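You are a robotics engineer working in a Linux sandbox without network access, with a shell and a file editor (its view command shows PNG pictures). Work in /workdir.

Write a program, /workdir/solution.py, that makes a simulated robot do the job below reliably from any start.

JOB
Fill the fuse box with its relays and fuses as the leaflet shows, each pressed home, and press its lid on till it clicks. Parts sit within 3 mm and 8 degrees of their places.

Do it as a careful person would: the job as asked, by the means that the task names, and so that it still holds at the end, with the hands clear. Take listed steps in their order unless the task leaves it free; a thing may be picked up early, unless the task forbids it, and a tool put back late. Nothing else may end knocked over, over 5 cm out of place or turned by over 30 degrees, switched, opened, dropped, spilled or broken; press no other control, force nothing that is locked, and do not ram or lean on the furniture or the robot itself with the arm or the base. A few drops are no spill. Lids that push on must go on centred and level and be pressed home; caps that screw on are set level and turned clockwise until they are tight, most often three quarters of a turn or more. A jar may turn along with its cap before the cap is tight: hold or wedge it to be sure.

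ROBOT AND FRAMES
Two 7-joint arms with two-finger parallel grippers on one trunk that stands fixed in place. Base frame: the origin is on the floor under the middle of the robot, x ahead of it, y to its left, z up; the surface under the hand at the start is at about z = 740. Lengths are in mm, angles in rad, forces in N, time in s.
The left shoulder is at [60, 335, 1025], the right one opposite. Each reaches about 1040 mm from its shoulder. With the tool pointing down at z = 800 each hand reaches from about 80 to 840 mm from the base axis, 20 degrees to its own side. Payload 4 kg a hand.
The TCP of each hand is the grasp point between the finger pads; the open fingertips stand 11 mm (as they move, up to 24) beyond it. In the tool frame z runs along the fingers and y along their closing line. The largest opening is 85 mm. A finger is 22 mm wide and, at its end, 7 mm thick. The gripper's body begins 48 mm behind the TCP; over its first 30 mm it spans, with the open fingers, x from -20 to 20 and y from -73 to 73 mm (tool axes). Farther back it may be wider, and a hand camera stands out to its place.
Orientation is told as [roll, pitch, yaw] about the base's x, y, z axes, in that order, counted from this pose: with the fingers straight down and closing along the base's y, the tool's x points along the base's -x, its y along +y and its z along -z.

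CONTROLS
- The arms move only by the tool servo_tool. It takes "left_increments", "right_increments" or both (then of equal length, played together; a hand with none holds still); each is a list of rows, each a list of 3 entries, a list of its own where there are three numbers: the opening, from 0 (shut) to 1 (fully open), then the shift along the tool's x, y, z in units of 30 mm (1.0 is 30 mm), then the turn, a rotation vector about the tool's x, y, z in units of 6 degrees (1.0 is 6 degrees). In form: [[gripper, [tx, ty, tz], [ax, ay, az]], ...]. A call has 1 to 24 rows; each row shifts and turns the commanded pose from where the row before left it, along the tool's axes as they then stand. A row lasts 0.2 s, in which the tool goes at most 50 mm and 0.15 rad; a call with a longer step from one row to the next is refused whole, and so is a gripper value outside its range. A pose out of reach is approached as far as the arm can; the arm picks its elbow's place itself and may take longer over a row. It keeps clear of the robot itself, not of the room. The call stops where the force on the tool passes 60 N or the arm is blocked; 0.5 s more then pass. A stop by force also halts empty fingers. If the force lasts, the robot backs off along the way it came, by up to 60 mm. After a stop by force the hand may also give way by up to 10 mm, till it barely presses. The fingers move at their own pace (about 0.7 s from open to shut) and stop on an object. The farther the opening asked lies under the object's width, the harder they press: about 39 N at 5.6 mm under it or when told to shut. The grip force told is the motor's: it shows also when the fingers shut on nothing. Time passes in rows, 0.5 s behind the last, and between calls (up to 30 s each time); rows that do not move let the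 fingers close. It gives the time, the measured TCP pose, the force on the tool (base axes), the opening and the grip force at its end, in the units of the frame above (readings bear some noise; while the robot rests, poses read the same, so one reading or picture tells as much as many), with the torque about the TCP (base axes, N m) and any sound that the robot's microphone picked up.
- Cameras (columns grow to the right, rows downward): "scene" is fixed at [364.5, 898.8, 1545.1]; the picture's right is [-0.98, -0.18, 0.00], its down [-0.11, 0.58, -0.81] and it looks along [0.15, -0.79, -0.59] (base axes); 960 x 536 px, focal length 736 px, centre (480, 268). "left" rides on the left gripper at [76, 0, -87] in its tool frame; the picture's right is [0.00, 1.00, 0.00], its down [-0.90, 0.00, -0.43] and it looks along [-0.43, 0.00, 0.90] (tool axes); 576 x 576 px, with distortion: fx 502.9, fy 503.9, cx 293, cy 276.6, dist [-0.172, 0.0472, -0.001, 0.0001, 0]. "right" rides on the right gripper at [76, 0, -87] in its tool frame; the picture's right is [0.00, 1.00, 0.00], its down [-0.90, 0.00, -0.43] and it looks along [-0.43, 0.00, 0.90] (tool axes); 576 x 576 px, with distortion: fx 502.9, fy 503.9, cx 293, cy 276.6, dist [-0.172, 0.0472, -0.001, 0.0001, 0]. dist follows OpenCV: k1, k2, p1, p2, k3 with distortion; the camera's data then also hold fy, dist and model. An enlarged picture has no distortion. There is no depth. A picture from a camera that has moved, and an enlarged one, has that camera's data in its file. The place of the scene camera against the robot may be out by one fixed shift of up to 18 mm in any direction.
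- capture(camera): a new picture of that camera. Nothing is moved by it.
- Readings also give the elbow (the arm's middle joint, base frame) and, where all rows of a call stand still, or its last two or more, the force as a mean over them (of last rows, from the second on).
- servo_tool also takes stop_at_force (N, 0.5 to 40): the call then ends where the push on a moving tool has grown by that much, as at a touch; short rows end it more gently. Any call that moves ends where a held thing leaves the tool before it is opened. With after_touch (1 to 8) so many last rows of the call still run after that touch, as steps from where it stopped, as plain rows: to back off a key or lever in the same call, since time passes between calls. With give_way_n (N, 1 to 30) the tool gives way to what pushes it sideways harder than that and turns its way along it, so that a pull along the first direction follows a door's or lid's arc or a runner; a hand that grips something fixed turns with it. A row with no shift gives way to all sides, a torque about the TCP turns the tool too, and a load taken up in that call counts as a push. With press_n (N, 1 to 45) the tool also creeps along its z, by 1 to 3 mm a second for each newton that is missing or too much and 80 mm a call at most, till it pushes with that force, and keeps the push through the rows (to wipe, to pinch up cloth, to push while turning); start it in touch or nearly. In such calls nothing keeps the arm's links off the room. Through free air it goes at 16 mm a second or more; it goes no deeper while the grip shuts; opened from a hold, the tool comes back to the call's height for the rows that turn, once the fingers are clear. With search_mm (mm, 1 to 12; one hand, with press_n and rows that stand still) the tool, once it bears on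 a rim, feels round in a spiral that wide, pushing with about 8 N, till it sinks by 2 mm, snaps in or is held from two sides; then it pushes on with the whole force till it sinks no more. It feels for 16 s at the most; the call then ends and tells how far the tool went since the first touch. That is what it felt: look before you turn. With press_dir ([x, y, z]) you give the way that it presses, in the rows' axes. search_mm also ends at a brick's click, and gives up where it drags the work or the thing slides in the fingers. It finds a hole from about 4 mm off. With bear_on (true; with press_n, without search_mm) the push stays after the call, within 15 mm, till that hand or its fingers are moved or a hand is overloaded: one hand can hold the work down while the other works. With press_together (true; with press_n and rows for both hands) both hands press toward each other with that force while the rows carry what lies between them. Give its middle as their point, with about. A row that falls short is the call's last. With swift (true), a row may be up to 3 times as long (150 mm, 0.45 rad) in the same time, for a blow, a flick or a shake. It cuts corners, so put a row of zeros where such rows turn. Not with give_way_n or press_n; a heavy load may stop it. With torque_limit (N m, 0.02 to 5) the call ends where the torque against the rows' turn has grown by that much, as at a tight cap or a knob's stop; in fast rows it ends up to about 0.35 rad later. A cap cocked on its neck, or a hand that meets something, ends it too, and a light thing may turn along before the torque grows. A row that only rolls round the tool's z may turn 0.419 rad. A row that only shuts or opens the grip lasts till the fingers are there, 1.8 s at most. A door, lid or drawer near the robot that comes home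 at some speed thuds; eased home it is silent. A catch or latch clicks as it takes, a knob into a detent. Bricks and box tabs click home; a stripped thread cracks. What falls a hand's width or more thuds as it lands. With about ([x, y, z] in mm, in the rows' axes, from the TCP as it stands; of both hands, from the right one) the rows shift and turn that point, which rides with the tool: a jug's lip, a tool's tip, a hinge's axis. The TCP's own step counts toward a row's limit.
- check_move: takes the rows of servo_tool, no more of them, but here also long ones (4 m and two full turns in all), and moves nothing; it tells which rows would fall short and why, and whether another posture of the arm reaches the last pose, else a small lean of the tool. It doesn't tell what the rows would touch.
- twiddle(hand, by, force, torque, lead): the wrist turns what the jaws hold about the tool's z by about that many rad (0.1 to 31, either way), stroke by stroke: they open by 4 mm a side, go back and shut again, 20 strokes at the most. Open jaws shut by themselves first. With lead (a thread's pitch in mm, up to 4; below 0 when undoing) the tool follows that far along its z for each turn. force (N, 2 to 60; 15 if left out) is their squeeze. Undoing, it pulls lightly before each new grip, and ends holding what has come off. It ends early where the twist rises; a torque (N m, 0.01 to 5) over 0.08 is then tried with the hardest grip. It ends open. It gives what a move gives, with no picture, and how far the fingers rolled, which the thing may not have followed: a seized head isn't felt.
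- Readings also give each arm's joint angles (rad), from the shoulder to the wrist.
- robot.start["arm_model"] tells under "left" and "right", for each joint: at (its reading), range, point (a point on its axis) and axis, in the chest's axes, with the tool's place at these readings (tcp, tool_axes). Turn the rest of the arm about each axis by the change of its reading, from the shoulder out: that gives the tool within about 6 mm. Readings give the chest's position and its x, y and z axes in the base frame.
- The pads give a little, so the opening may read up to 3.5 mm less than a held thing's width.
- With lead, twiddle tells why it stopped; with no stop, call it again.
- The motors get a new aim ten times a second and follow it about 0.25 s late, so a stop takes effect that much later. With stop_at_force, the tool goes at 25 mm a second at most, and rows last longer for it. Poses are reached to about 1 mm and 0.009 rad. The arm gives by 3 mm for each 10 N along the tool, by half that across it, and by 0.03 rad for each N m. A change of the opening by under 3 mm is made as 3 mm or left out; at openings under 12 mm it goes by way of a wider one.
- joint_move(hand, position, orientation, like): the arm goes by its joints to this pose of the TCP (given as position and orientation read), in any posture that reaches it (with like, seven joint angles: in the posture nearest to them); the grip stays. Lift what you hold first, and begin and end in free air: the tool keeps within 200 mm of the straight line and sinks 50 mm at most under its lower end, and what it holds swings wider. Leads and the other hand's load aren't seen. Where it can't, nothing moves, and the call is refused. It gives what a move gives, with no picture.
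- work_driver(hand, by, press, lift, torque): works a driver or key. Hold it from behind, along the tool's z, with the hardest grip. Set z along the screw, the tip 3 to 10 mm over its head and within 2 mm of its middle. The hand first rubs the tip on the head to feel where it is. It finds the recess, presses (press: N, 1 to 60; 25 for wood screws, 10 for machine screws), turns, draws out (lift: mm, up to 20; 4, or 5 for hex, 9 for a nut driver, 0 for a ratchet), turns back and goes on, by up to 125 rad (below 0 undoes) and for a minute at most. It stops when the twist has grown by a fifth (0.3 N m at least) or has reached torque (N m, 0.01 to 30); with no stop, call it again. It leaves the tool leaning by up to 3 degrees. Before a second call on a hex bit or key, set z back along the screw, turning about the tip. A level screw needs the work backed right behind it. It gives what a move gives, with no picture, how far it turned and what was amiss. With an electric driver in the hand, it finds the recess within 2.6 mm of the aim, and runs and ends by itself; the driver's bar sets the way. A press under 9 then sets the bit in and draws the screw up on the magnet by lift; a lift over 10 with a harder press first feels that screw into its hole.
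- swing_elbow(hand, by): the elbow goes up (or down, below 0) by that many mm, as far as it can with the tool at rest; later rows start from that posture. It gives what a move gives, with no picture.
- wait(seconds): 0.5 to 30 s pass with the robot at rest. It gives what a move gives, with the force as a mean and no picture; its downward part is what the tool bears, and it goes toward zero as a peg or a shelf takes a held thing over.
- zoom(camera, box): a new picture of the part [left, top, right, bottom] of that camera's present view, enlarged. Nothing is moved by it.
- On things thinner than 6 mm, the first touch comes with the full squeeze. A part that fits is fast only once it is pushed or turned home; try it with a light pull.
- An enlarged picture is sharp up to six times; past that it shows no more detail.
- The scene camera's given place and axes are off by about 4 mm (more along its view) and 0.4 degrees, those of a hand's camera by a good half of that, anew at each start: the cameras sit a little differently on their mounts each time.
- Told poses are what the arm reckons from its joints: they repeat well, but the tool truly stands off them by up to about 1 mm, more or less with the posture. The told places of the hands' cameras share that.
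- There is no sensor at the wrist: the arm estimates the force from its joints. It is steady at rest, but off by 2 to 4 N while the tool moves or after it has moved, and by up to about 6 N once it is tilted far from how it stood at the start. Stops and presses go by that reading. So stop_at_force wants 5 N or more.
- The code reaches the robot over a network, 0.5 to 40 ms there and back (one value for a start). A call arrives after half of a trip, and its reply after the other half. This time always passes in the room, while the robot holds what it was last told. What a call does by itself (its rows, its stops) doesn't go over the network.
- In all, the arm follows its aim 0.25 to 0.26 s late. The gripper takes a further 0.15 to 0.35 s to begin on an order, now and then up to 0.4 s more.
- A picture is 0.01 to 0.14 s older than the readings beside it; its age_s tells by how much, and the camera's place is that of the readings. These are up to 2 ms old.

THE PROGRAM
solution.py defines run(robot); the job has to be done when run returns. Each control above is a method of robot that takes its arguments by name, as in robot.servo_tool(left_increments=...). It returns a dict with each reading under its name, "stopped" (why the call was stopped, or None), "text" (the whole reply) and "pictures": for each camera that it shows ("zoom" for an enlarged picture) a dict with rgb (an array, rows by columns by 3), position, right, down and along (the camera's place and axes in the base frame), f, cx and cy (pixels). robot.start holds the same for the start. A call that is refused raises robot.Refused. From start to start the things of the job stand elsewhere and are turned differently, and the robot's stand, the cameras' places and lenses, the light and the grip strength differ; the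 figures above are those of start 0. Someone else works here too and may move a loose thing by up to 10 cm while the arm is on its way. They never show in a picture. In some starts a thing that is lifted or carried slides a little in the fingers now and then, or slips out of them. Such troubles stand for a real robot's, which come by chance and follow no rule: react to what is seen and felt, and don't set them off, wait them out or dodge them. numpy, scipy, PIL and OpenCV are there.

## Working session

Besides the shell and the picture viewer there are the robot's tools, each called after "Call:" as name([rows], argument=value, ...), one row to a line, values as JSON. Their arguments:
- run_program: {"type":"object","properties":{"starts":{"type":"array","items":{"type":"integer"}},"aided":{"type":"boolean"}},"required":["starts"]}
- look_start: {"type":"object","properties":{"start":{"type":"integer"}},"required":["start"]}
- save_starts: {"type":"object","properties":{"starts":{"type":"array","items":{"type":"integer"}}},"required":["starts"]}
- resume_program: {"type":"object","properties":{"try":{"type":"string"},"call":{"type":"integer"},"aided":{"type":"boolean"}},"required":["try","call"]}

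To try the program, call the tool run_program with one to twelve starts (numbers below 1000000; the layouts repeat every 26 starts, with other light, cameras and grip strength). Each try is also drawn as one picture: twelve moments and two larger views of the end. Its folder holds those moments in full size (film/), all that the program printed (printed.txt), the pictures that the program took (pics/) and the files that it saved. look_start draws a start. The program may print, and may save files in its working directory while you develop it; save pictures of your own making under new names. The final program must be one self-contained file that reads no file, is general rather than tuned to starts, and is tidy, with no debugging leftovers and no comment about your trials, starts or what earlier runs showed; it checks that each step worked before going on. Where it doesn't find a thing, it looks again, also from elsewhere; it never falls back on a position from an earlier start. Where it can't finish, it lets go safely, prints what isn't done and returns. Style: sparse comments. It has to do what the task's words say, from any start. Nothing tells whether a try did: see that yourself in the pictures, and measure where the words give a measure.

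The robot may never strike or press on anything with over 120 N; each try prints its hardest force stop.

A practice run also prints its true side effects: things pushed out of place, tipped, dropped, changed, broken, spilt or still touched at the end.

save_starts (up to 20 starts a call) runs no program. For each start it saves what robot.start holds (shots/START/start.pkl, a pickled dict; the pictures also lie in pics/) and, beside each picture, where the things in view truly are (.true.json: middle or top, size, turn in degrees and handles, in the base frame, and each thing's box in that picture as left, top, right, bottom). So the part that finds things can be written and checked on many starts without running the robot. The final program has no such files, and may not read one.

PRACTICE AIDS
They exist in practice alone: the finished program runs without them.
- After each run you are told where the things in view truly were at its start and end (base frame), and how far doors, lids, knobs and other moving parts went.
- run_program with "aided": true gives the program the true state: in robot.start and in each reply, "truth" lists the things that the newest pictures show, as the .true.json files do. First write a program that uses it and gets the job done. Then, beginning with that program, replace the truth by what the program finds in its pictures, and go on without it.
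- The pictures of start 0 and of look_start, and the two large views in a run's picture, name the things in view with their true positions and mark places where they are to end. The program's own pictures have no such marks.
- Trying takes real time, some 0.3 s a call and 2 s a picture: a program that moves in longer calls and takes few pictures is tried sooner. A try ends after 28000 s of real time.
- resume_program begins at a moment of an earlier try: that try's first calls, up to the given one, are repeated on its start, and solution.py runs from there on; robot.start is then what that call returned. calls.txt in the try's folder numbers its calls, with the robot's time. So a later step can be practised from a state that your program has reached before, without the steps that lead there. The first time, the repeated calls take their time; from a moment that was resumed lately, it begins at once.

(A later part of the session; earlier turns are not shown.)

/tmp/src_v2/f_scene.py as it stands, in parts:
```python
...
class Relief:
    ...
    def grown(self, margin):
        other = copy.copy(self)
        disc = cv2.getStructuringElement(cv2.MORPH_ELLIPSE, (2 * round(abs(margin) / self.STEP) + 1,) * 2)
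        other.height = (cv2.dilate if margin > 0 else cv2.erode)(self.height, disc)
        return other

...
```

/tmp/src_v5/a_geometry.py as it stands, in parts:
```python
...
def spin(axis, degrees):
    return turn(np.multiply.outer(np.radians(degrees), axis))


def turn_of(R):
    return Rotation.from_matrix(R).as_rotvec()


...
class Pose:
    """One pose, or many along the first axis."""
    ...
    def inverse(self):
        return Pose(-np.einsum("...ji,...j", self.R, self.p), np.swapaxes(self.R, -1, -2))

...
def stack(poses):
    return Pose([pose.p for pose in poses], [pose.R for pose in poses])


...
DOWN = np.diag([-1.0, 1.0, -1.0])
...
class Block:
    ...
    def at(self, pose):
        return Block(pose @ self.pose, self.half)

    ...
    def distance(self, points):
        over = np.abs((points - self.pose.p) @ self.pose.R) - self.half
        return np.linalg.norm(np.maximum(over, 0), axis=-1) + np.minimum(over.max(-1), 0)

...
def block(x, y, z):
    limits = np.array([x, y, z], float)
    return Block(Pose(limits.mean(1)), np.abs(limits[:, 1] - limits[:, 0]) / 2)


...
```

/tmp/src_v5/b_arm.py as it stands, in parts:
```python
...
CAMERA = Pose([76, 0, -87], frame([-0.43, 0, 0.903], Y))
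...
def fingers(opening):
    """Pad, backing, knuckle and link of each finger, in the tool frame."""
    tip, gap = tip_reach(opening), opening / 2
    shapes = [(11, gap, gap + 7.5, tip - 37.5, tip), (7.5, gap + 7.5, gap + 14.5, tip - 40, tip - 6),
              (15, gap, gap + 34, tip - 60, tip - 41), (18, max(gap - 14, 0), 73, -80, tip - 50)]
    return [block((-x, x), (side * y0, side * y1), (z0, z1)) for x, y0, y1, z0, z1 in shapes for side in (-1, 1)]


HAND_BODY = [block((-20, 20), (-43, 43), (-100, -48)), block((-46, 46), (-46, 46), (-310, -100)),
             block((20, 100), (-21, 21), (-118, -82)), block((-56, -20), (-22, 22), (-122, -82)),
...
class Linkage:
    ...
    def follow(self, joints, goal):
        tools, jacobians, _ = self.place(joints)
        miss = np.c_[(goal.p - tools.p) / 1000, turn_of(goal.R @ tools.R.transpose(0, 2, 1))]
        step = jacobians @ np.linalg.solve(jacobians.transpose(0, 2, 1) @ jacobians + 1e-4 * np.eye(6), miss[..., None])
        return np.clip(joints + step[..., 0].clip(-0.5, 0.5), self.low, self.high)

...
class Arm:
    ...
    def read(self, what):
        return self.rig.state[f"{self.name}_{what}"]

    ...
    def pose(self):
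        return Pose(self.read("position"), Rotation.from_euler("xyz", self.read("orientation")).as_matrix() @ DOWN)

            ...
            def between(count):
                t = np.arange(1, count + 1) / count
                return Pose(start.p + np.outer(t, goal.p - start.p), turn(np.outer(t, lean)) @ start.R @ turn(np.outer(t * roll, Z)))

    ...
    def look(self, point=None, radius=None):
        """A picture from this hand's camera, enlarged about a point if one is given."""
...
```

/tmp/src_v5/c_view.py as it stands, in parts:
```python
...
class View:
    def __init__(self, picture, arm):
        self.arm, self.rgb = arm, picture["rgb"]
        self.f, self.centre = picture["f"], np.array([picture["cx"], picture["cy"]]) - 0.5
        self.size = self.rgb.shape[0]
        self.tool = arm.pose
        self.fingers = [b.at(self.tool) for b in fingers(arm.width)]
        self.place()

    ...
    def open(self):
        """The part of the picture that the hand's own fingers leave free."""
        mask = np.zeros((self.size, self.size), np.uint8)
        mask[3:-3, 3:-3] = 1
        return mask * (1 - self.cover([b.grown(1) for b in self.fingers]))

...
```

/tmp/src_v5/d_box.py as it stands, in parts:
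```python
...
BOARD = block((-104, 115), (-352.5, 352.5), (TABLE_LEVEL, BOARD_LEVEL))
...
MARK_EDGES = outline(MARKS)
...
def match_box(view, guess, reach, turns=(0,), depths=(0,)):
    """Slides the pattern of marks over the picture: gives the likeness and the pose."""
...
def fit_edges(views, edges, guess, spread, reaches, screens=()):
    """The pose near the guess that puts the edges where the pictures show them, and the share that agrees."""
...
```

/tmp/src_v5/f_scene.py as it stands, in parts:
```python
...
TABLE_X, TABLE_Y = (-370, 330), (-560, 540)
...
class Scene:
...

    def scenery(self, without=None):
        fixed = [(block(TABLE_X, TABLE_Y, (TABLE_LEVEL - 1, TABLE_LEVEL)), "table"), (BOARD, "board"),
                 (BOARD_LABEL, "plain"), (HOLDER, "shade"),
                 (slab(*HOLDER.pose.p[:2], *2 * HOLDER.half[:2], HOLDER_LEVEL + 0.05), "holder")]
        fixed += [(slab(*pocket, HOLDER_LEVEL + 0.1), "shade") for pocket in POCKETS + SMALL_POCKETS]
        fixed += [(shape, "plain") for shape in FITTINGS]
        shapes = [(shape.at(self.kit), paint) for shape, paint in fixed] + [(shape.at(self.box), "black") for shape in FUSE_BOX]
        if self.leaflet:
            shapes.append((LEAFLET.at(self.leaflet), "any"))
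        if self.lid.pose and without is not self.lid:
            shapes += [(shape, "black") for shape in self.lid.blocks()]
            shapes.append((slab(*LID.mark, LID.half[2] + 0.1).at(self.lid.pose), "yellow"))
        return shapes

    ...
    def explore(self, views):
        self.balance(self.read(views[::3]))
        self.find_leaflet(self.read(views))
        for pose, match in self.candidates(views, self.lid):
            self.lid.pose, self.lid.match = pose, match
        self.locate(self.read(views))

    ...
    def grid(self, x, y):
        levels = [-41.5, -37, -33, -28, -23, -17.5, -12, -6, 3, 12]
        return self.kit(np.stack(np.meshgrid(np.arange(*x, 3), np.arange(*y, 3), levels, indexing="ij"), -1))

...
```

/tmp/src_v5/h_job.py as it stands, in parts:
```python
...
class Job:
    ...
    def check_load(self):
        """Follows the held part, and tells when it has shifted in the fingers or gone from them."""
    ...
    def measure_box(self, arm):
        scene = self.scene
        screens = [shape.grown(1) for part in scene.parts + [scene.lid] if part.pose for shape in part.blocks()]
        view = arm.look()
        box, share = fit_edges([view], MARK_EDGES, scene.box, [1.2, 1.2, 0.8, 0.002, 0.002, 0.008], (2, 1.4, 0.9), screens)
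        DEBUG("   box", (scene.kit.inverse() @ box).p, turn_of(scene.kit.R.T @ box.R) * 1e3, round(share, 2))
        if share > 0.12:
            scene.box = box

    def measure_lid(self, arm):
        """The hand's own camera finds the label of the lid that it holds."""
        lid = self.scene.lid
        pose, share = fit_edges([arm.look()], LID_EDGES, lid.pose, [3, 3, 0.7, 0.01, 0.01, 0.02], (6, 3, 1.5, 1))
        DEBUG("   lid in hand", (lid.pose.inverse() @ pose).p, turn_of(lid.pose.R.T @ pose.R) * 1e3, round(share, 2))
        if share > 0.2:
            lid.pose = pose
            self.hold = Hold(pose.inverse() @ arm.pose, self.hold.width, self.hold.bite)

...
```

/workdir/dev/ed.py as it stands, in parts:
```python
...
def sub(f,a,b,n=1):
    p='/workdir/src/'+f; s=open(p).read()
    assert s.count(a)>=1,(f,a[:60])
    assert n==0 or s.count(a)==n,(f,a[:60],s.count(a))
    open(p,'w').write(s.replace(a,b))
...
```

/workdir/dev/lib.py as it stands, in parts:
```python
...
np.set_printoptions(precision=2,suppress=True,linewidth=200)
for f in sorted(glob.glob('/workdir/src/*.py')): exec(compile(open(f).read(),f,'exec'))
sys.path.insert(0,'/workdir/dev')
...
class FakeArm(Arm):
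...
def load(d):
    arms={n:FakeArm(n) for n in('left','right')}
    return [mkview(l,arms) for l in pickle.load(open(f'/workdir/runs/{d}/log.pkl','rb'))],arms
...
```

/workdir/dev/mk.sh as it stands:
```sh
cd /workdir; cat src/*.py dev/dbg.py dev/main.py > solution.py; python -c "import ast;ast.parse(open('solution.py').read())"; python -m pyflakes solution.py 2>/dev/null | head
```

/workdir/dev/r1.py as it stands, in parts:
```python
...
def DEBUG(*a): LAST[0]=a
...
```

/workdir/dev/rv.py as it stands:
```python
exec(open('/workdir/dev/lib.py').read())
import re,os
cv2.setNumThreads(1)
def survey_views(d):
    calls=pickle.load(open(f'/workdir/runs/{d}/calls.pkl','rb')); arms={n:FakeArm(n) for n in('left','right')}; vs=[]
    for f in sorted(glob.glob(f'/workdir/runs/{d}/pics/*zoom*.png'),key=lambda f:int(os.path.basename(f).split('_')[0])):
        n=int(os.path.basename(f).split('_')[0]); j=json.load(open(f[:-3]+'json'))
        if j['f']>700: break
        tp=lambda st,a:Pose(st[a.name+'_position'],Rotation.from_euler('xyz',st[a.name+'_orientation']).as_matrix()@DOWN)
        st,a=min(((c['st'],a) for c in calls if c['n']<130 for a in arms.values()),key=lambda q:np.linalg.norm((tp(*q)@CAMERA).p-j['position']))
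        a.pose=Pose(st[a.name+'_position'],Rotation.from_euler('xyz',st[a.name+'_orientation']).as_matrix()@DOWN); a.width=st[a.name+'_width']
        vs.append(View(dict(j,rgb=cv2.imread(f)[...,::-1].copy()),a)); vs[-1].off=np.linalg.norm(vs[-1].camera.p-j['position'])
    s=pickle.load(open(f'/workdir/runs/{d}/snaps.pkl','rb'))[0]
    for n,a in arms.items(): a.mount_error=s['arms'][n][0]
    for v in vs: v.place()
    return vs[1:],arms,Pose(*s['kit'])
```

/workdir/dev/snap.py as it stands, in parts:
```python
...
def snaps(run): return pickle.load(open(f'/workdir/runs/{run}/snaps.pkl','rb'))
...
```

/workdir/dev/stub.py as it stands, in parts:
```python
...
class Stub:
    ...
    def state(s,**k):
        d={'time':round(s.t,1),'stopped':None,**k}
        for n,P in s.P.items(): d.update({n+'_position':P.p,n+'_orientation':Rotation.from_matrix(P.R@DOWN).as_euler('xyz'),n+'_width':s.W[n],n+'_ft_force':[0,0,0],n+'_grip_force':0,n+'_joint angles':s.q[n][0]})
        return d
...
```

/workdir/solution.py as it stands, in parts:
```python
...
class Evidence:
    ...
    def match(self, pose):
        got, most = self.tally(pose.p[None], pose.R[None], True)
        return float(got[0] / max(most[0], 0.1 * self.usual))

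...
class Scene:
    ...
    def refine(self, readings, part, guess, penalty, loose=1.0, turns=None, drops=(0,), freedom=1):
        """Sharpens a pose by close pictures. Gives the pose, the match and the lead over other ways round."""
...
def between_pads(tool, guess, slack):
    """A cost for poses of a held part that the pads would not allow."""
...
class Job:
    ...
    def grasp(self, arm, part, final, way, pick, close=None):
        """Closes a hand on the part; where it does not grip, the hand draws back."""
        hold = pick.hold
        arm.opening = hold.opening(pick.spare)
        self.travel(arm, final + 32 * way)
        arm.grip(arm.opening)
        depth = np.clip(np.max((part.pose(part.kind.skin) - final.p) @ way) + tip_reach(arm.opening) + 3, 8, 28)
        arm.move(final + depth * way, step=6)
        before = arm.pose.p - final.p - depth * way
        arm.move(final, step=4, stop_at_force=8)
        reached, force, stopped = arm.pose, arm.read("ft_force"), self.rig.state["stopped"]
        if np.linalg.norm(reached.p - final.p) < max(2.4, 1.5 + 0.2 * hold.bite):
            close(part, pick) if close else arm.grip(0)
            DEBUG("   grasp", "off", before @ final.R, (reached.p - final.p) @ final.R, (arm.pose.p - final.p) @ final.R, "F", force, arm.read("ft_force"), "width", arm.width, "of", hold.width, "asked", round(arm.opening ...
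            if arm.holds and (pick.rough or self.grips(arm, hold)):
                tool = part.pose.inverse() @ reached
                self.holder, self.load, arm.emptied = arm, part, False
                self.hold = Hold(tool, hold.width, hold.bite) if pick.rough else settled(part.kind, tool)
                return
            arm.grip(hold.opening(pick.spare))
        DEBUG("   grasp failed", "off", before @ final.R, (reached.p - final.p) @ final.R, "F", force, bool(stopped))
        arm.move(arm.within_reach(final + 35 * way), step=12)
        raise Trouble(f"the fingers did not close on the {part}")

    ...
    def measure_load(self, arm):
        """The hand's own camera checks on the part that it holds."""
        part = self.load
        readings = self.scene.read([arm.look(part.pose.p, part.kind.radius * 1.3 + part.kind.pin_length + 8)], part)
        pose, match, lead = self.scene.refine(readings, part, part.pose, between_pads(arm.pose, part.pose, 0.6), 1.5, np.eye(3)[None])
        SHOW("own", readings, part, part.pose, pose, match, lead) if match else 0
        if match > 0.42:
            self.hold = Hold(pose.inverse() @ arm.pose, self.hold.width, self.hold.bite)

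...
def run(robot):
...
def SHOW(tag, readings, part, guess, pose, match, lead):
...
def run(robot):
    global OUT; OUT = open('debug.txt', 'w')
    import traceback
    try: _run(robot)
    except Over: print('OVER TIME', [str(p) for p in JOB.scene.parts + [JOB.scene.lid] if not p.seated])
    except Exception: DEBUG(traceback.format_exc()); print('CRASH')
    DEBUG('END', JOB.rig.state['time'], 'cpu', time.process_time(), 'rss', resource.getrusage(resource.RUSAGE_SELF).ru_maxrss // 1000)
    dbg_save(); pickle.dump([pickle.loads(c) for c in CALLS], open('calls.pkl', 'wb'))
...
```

View /workdir/view/c.jpg

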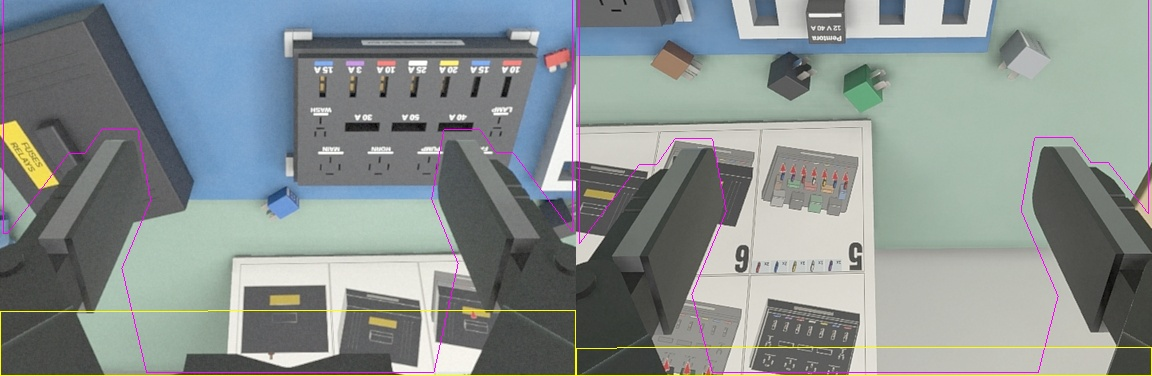

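```bash
cd /workdir; grep -n "\.fingers\|Relief\|\.floor\b\|\.core\b\|\.reach\b" src/*.py | cut -c1-150; cat > /tmp/e.py <<'E'
exec(open('/workdir/dev/ed.py').read())
sub('c_view.py',"self.fingers = [b.at(self.tool) for b in fingers(arm.width)]","self.hand = [b.at(self.tool) for b in fingers(arm.width) + [PALM]]")
sub('c_view.py',"hand's own fingers leave free","hand itself leaves free")
sub('c_view.py',"for b in self.fingers]","for b in self.hand]")
sub('b_arm.py',"HAND_BODY = [","PALM = block((-18, 18), (-40, 40), (-90, -50))\nHAND_BODY = [")
sub('f_scene.py',"""        return self.kit(np.stack(np.meshgrid(np.arange(*x, 3), np.arange(*y, 3), levels, indexing="ij"), -1))""",
"""        x, y = np.arange(max(x[0], TABLE_X[0] + 50), x[1], 3), np.arange(*y, 3)
        return self.kit(np.stack(np.meshgrid(x, y, levels, indexing="ij"), -1))""")
sub('f_scene.py',"""    def scenery(self, without=None):""",'''    def follow(self, box):
        """Takes a new measurement of the box; where the board has slid, all that stands on it goes along."""
        if np.linalg.norm(box.p - self.kit.p) > 4:
            slide, board = box @ self.kit.inverse(), BOARD.at(self.kit).grown([0, 0, 60])
            for part in self.parts + [self.lid]:
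                if part.pose and board.distance(part.pose.p) < 0:
                    part.pose = slide @ part.pose
            self.kit = self.floor.kit = self.core.kit = self.reach.kit = box
        self.box = box

    def scenery(self, without=None):''')
between('h_job.py',"        view = arm.look()\n        box, share","    def measure_lid",'''        view, spread = arm.look(), [1.2, 1.2, 0.8, 0.002, 0.002, 0.008]
        box, share = fit_edges([view], MARK_EDGES, scene.box, spread, (2, 1.4, 0.9), screens)
        if share < 0.2:
            guess = match_box(view, scene.box, 20, (-3, -1.5, 0, 1.5, 3))[1]
            other = fit_edges([view], MARK_EDGES, guess, spread, (2, 1.4, 0.9), screens)
            box, share = other if other[1] > share + 0.15 else (box, share)
        DEBUG("   box", (scene.kit.inverse() @ box).p, turn_of(scene.kit.R.T @ box.R) * 1e3, round(share, 2))
        if share > 0.12:
            scene.follow(box)
        self.check_load()

''')
E
python /tmp/e.py; cat dev/ed.py; grep -n -A16 "def measure_box" src/h_job.py
```

```text
src/c_view.py:18:        self.fingers = [b.at(self.tool) for b in fingers(arm.width)]
src/c_view.py:29:        return mask * (1 - self.cover([b.grown(1) for b in self.fingers]))
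src/f_scene.py:16:class Relief:
src/f_scene.py:44:        self.floor, self.core, self.reach = Relief(kit, [BOARD], -1.5), Relief(kit, ground, -1.5), Relief(kit, ground, 4)
src/f_scene.py:204:        gaps, floor = self.core.clearance(points), self.floor.clearance(points[:, 27:]).min(1)
src/f_scene.py:207:                + 0.03 * np.clip(-floor - 1, 0, 4) + 0.02 * np.clip(self.reach.clearance(points).min(1) - 1.5, 0, 4)
src/f_scene.py:258:        flat = Pose(pose.p - Z * (self.core.clearance(pose.p) + (part.kind.hull @ R[2]).min()), R)
import re
def sub(f,a,b,n=1):
    p='/workdir/src/'+f; s=open(p).read()
    assert s.count(a)>=1,(f,a[:60])
    assert n==0 or s.count(a)==n,(f,a[:60],s.count(a))
    open(p,'w').write(s.replace(a,b))
def between(f,a,b,new):
    p='/workdir/src/'+f; s=open(p).read()
    assert s.count(a)==1,(f,a,s.count(a))
    i=s.index(a); j=s.index(b,i+len(a)) if b else len(s)
    open(p,'w').write(s[:i]+new+s[j:])
415:    def measure_box(self, arm):
416-        scene = self.scene
417-        screens = [shape.grown(1) for part in scene.parts + [scene.lid] if part.pose for shape in part.blocks()]
418-        view, spread = arm.look(), [1.2, 1.2, 0.8, 0.002, 0.002, 0.008]
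419-        box, share = fit_edges([view], MARK_EDGES, scene.box, spread, (2, 1.4, 0.9), screens)
420-        if share < 0.2:
421-            guess = match_box(view, scene.box, 20, (-3, -1.5, 0, 1.5, 3))[1]
422-            other = fit_edges([view], MARK_EDGES, guess, spread, (2, 1.4, 0.9), screens)
423-            box, share = other if other[1] > share + 0.15 else (box, share)
424-        DEBUG("   box", (scene.kit.inverse() @ box).p, turn_of(scene.kit.R.T @ box.R) * 1e3, round(share, 2))
425-        if share > 0.12:
426-            scene.follow(box)
427-        self.check_load()
428-
429-    def measure_lid(self, arm):
430-        """The hand's own camera finds the label of the lid that it holds."""
431-        lid = self.scene.lid
```

```bash
cd /workdir; python - <<'E'
exec(open('/workdir/dev/ed.py').read())
sub('h_job.py',"            scene.follow(box)\n        self.check_load()\n","            scene.follow(box)\n")
E
cat > /tmp/a.py <<'E'
exec(open('/workdir/dev/rv.py').read())
import types
rng=np.random.default_rng(1)
for d in ('027_start31','027_start38'):
    calls=pickle.load(open(f'/workdir/runs/{d}/calls.pkl','rb')); S=pickle.load(open(f'/workdir/runs/{d}/snaps.pkl','rb'))
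    arms={n:FakeArm(n) for n in('left','right')}
    for n,a in arms.items(): a.mount_error=S[0]['arms'][n][0]
    tp=lambda st,a:Pose(st[a.name+'_position'],Rotation.from_euler('xyz',st[a.name+'_orientation']).as_matrix()@DOWN)
    allp=[(c['st'],a,(tp(c['st'],a)@CAMERA).p) for c in calls for a in arms.values()]
    out=[]
    for s in S:
        if s['tag']!='own': continue
        f=sorted(glob.glob(f'/workdir/runs/{d}/pics/*zoom*.png'),key=lambda f:int(os.path.basename(f).split('_')[0]))[s['views'][0]['n']-1]
        j=json.load(open(f[:-3]+'json')); a=arms[s['views'][0]['arm']]; a.pose=Pose(*s['views'][0]['tool']); a.width=s['views'][0]['width']
        v=View(dict(j,rgb=cv2.imread(f)[...,::-1].copy()),a); a.look=lambda:v
        true=Pose(*s['box']); off=Pose(np.r_[rng.uniform(-12,12,2),0],spin(Z,rng.uniform(-2,2)))
        sc=Scene(true@off)
        for k,(p,q) in enumerate(zip(sc.parts+[sc.lid],s['poses'])): p.pose=q and (Pose(*q) if k==s['part'] else true@off@true.inverse()@Pose(*q))
        OUT=open('/dev/null','w'); Job.measure_box(types.SimpleNamespace(scene=sc),a)
        out.append(f"{np.linalg.norm(off.p):.0f}>{np.linalg.norm(sc.box.p-true.p):.1f}")
    print(d,*out)
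vs,arms,kit=survey_views('027_start38')
sc=Scene(kit); OUT=None; sc.explore(vs)
E
python /tmp/a.py | cut -c1-1000
```

```text
027_start31 11>0.2 12>0.1 8>8.2 13>0.4 8>0.2
027_start38 9>8.9 9>0.1 5>0.1 12>1.7 10>0.1 9>8.3
found [('black cube relay', [731.0, 39.0, 758.0], 0.67), ('dark green cube relay', [749.0, 104.0, 754.0], 0.62), ('black cube relay', [663.0, 77.0, 777.0], 0.59), ('grey cube relay', [713.0, 244.0, 754.0], 0.49), ('blue slim relay', [711.0, -250.0, 757.0], 0.47), ('brown slim relay', [715.0, -61.0, 756.0], 0.57), ('orange large fuse', [461.0, 207.0, 744.0], 0.67), ('red large fuse', [605.0, 183.0, 775.0], 0.62), ('green large fuse', [445.0, 73.0, 744.0], 0.7), ('red small fuse', [550.0, -10.0, 751.0], 0.59), ('blue small fuse', [534.0, 230.0, 742.0], 0.45), ('yellow small fuse', [484.0, 56.0, 745.0], 0.68), ('white small fuse', [445.0, 161.0, 743.0], 0.57), ('red small fuse', [500.0, 162.0, 750.0], 0.48), ('purple small fuse', [623.0, 236.0, 742.0], 0.61), ('blue small fuse', [510.0, 91.0, 750.0], 0.38), ('black lid', [614.0, -434.0, 770.0], 0.81)]
```

```bash
cd /workdir; python - <<'E'
exec(open('/workdir/dev/ed.py').read())
between('h_job.py',"        view, spread = arm.look(), [1.2","        DEBUG(\"   box\"",'''        view = arm.look()
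        stayed, slid = (fit_edges([view], MARK_EDGES, guess, [1.2, 1.2, 0.8, 0.002, 0.002, 0.008], (2, 1.4, 0.9), screens)
                        for guess in (scene.box, match_box(view, scene.box, 18, (-3, -1.5, 0, 1.5, 3))[1]))
        box, share = slid if slid[1] > stayed[1] + 0.12 else stayed
''')
E
sed -i '/^vs,arms,kit=survey/,$d' /tmp/a.py; sed -i "s/for d in (.*/for d in ('027_start31','027_start38','027_start30','027_start40'):/; s/    for s in S:/    for s in S+S:/" /tmp/a.py; python /tmp/a.py; sed -i 's/rng.uniform(-12,12,2)/rng.uniform(-1,1,2)/; s/rng.uniform(-2,2)/0/; s/in S+S/in S/' /tmp/a.py; python /tmp/a.py
```

```text
027_start31 11>0.2 12>0.1 8>8.2 13>0.4 8>0.2 9>0.1 9>0.1 5>5.3 12>0.3 10>0.1
027_start38 9>9.2 7>0.2 11>0.0 11>0.6 6>0.3 0>0.1 11>0.1 10>0.1 12>0.0 13>1.7 13>0.2 10>0.1
027_start30 8>0.0 14>0.1 10>0.3 12>0.4 12>2.1 9>0.1 13>0.1 9>0.1 9>0.9 13>0.0 10>0.1 7>0.1
027_start40 9>0.1 4>0.1 13>0.1 12>0.4 10>0.3 4>4.0 8>0.1 3>0.1 12>0.3 6>0.4
027_start31 1>0.1 1>0.0 0>0.4 1>0.0 1>0.0
027_start38 1>0.1 1>0.0 0>0.0 1>0.0 1>0.1 1>0.1
027_start30 1>0.1 1>0.1 0>0.0 1>0.1 1>0.3 1>0.1
027_start40 1>0.0 1>0.0 1>0.1 1>0.1 1>0.1
```

```bash
cd /workdir; cat > dev/fin.py <<'E'
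import glob,re,ast,subprocess
s=''.join(open(f).read() for f in sorted(glob.glob('/workdir/src/*.py')))
s=''.join(l for l in s.splitlines(True) if not re.match(r'\s*(if not arrived: )?(DEBUG|SHOW)\(',l))
for a,b in [("        before = arm.pose.p - final.p - depth * way\n",""),
 ('reached, force, stopped = arm.pose, arm.read("ft_force"), self.rig.state["stopped"]','reached = arm.pose'),
 ("        pose, match, lead = self.scene.refine(readings, part, part.pose, between_pads(arm.pose, part.pose, 0.6)","        pose, match, _ = self.scene.refine(readings, part, part.pose, between_pads(arm.pose, part.pose, 0.6)")]:
    assert s.count(a)==1,a
    s=s.replace(a,b)
assert 'DEBUG' not in s and 'SHOW' not in s
ast.parse(s); open('/workdir/solution.py','w').write(s)
print(len(s.splitlines()),'lines; longest',max(map(len,s.splitlines())))
print(subprocess.run('python -m pyflakes /workdir/solution.py',shell=True,capture_output=True,text=True))
E
python dev/fin.py; cp solution.py /tmp/final_a.py; bash dev/mk.sh; cat dev/brief.sh
```

```text
2031 lines; longest 144
CompletedProcess(args='python -m pyflakes /workdir/solution.py', returncode=1, stdout='', stderr='
python3.13: No module named pyflakes\n')
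grep -v -E "^box |^calib|^(cube|slim|large|small) (relay|fuse) \[\(|   now |change posture|  costs " runs/$1/debug.txt | sed -E 's/ +/ /g; s/\[ /[/g; s/ \]/]/g; s/99999+[0-9]//; s/(grasp) off \[[^]]*\] (\[[^]]*\]) \[[^]]*\] F \[[^]]*\] \[[^]]*\]/\1 \2/; s/shift //; s/d?\): it sank and bears again, or is held fro?m?/sank/' | cut -c1-150
```

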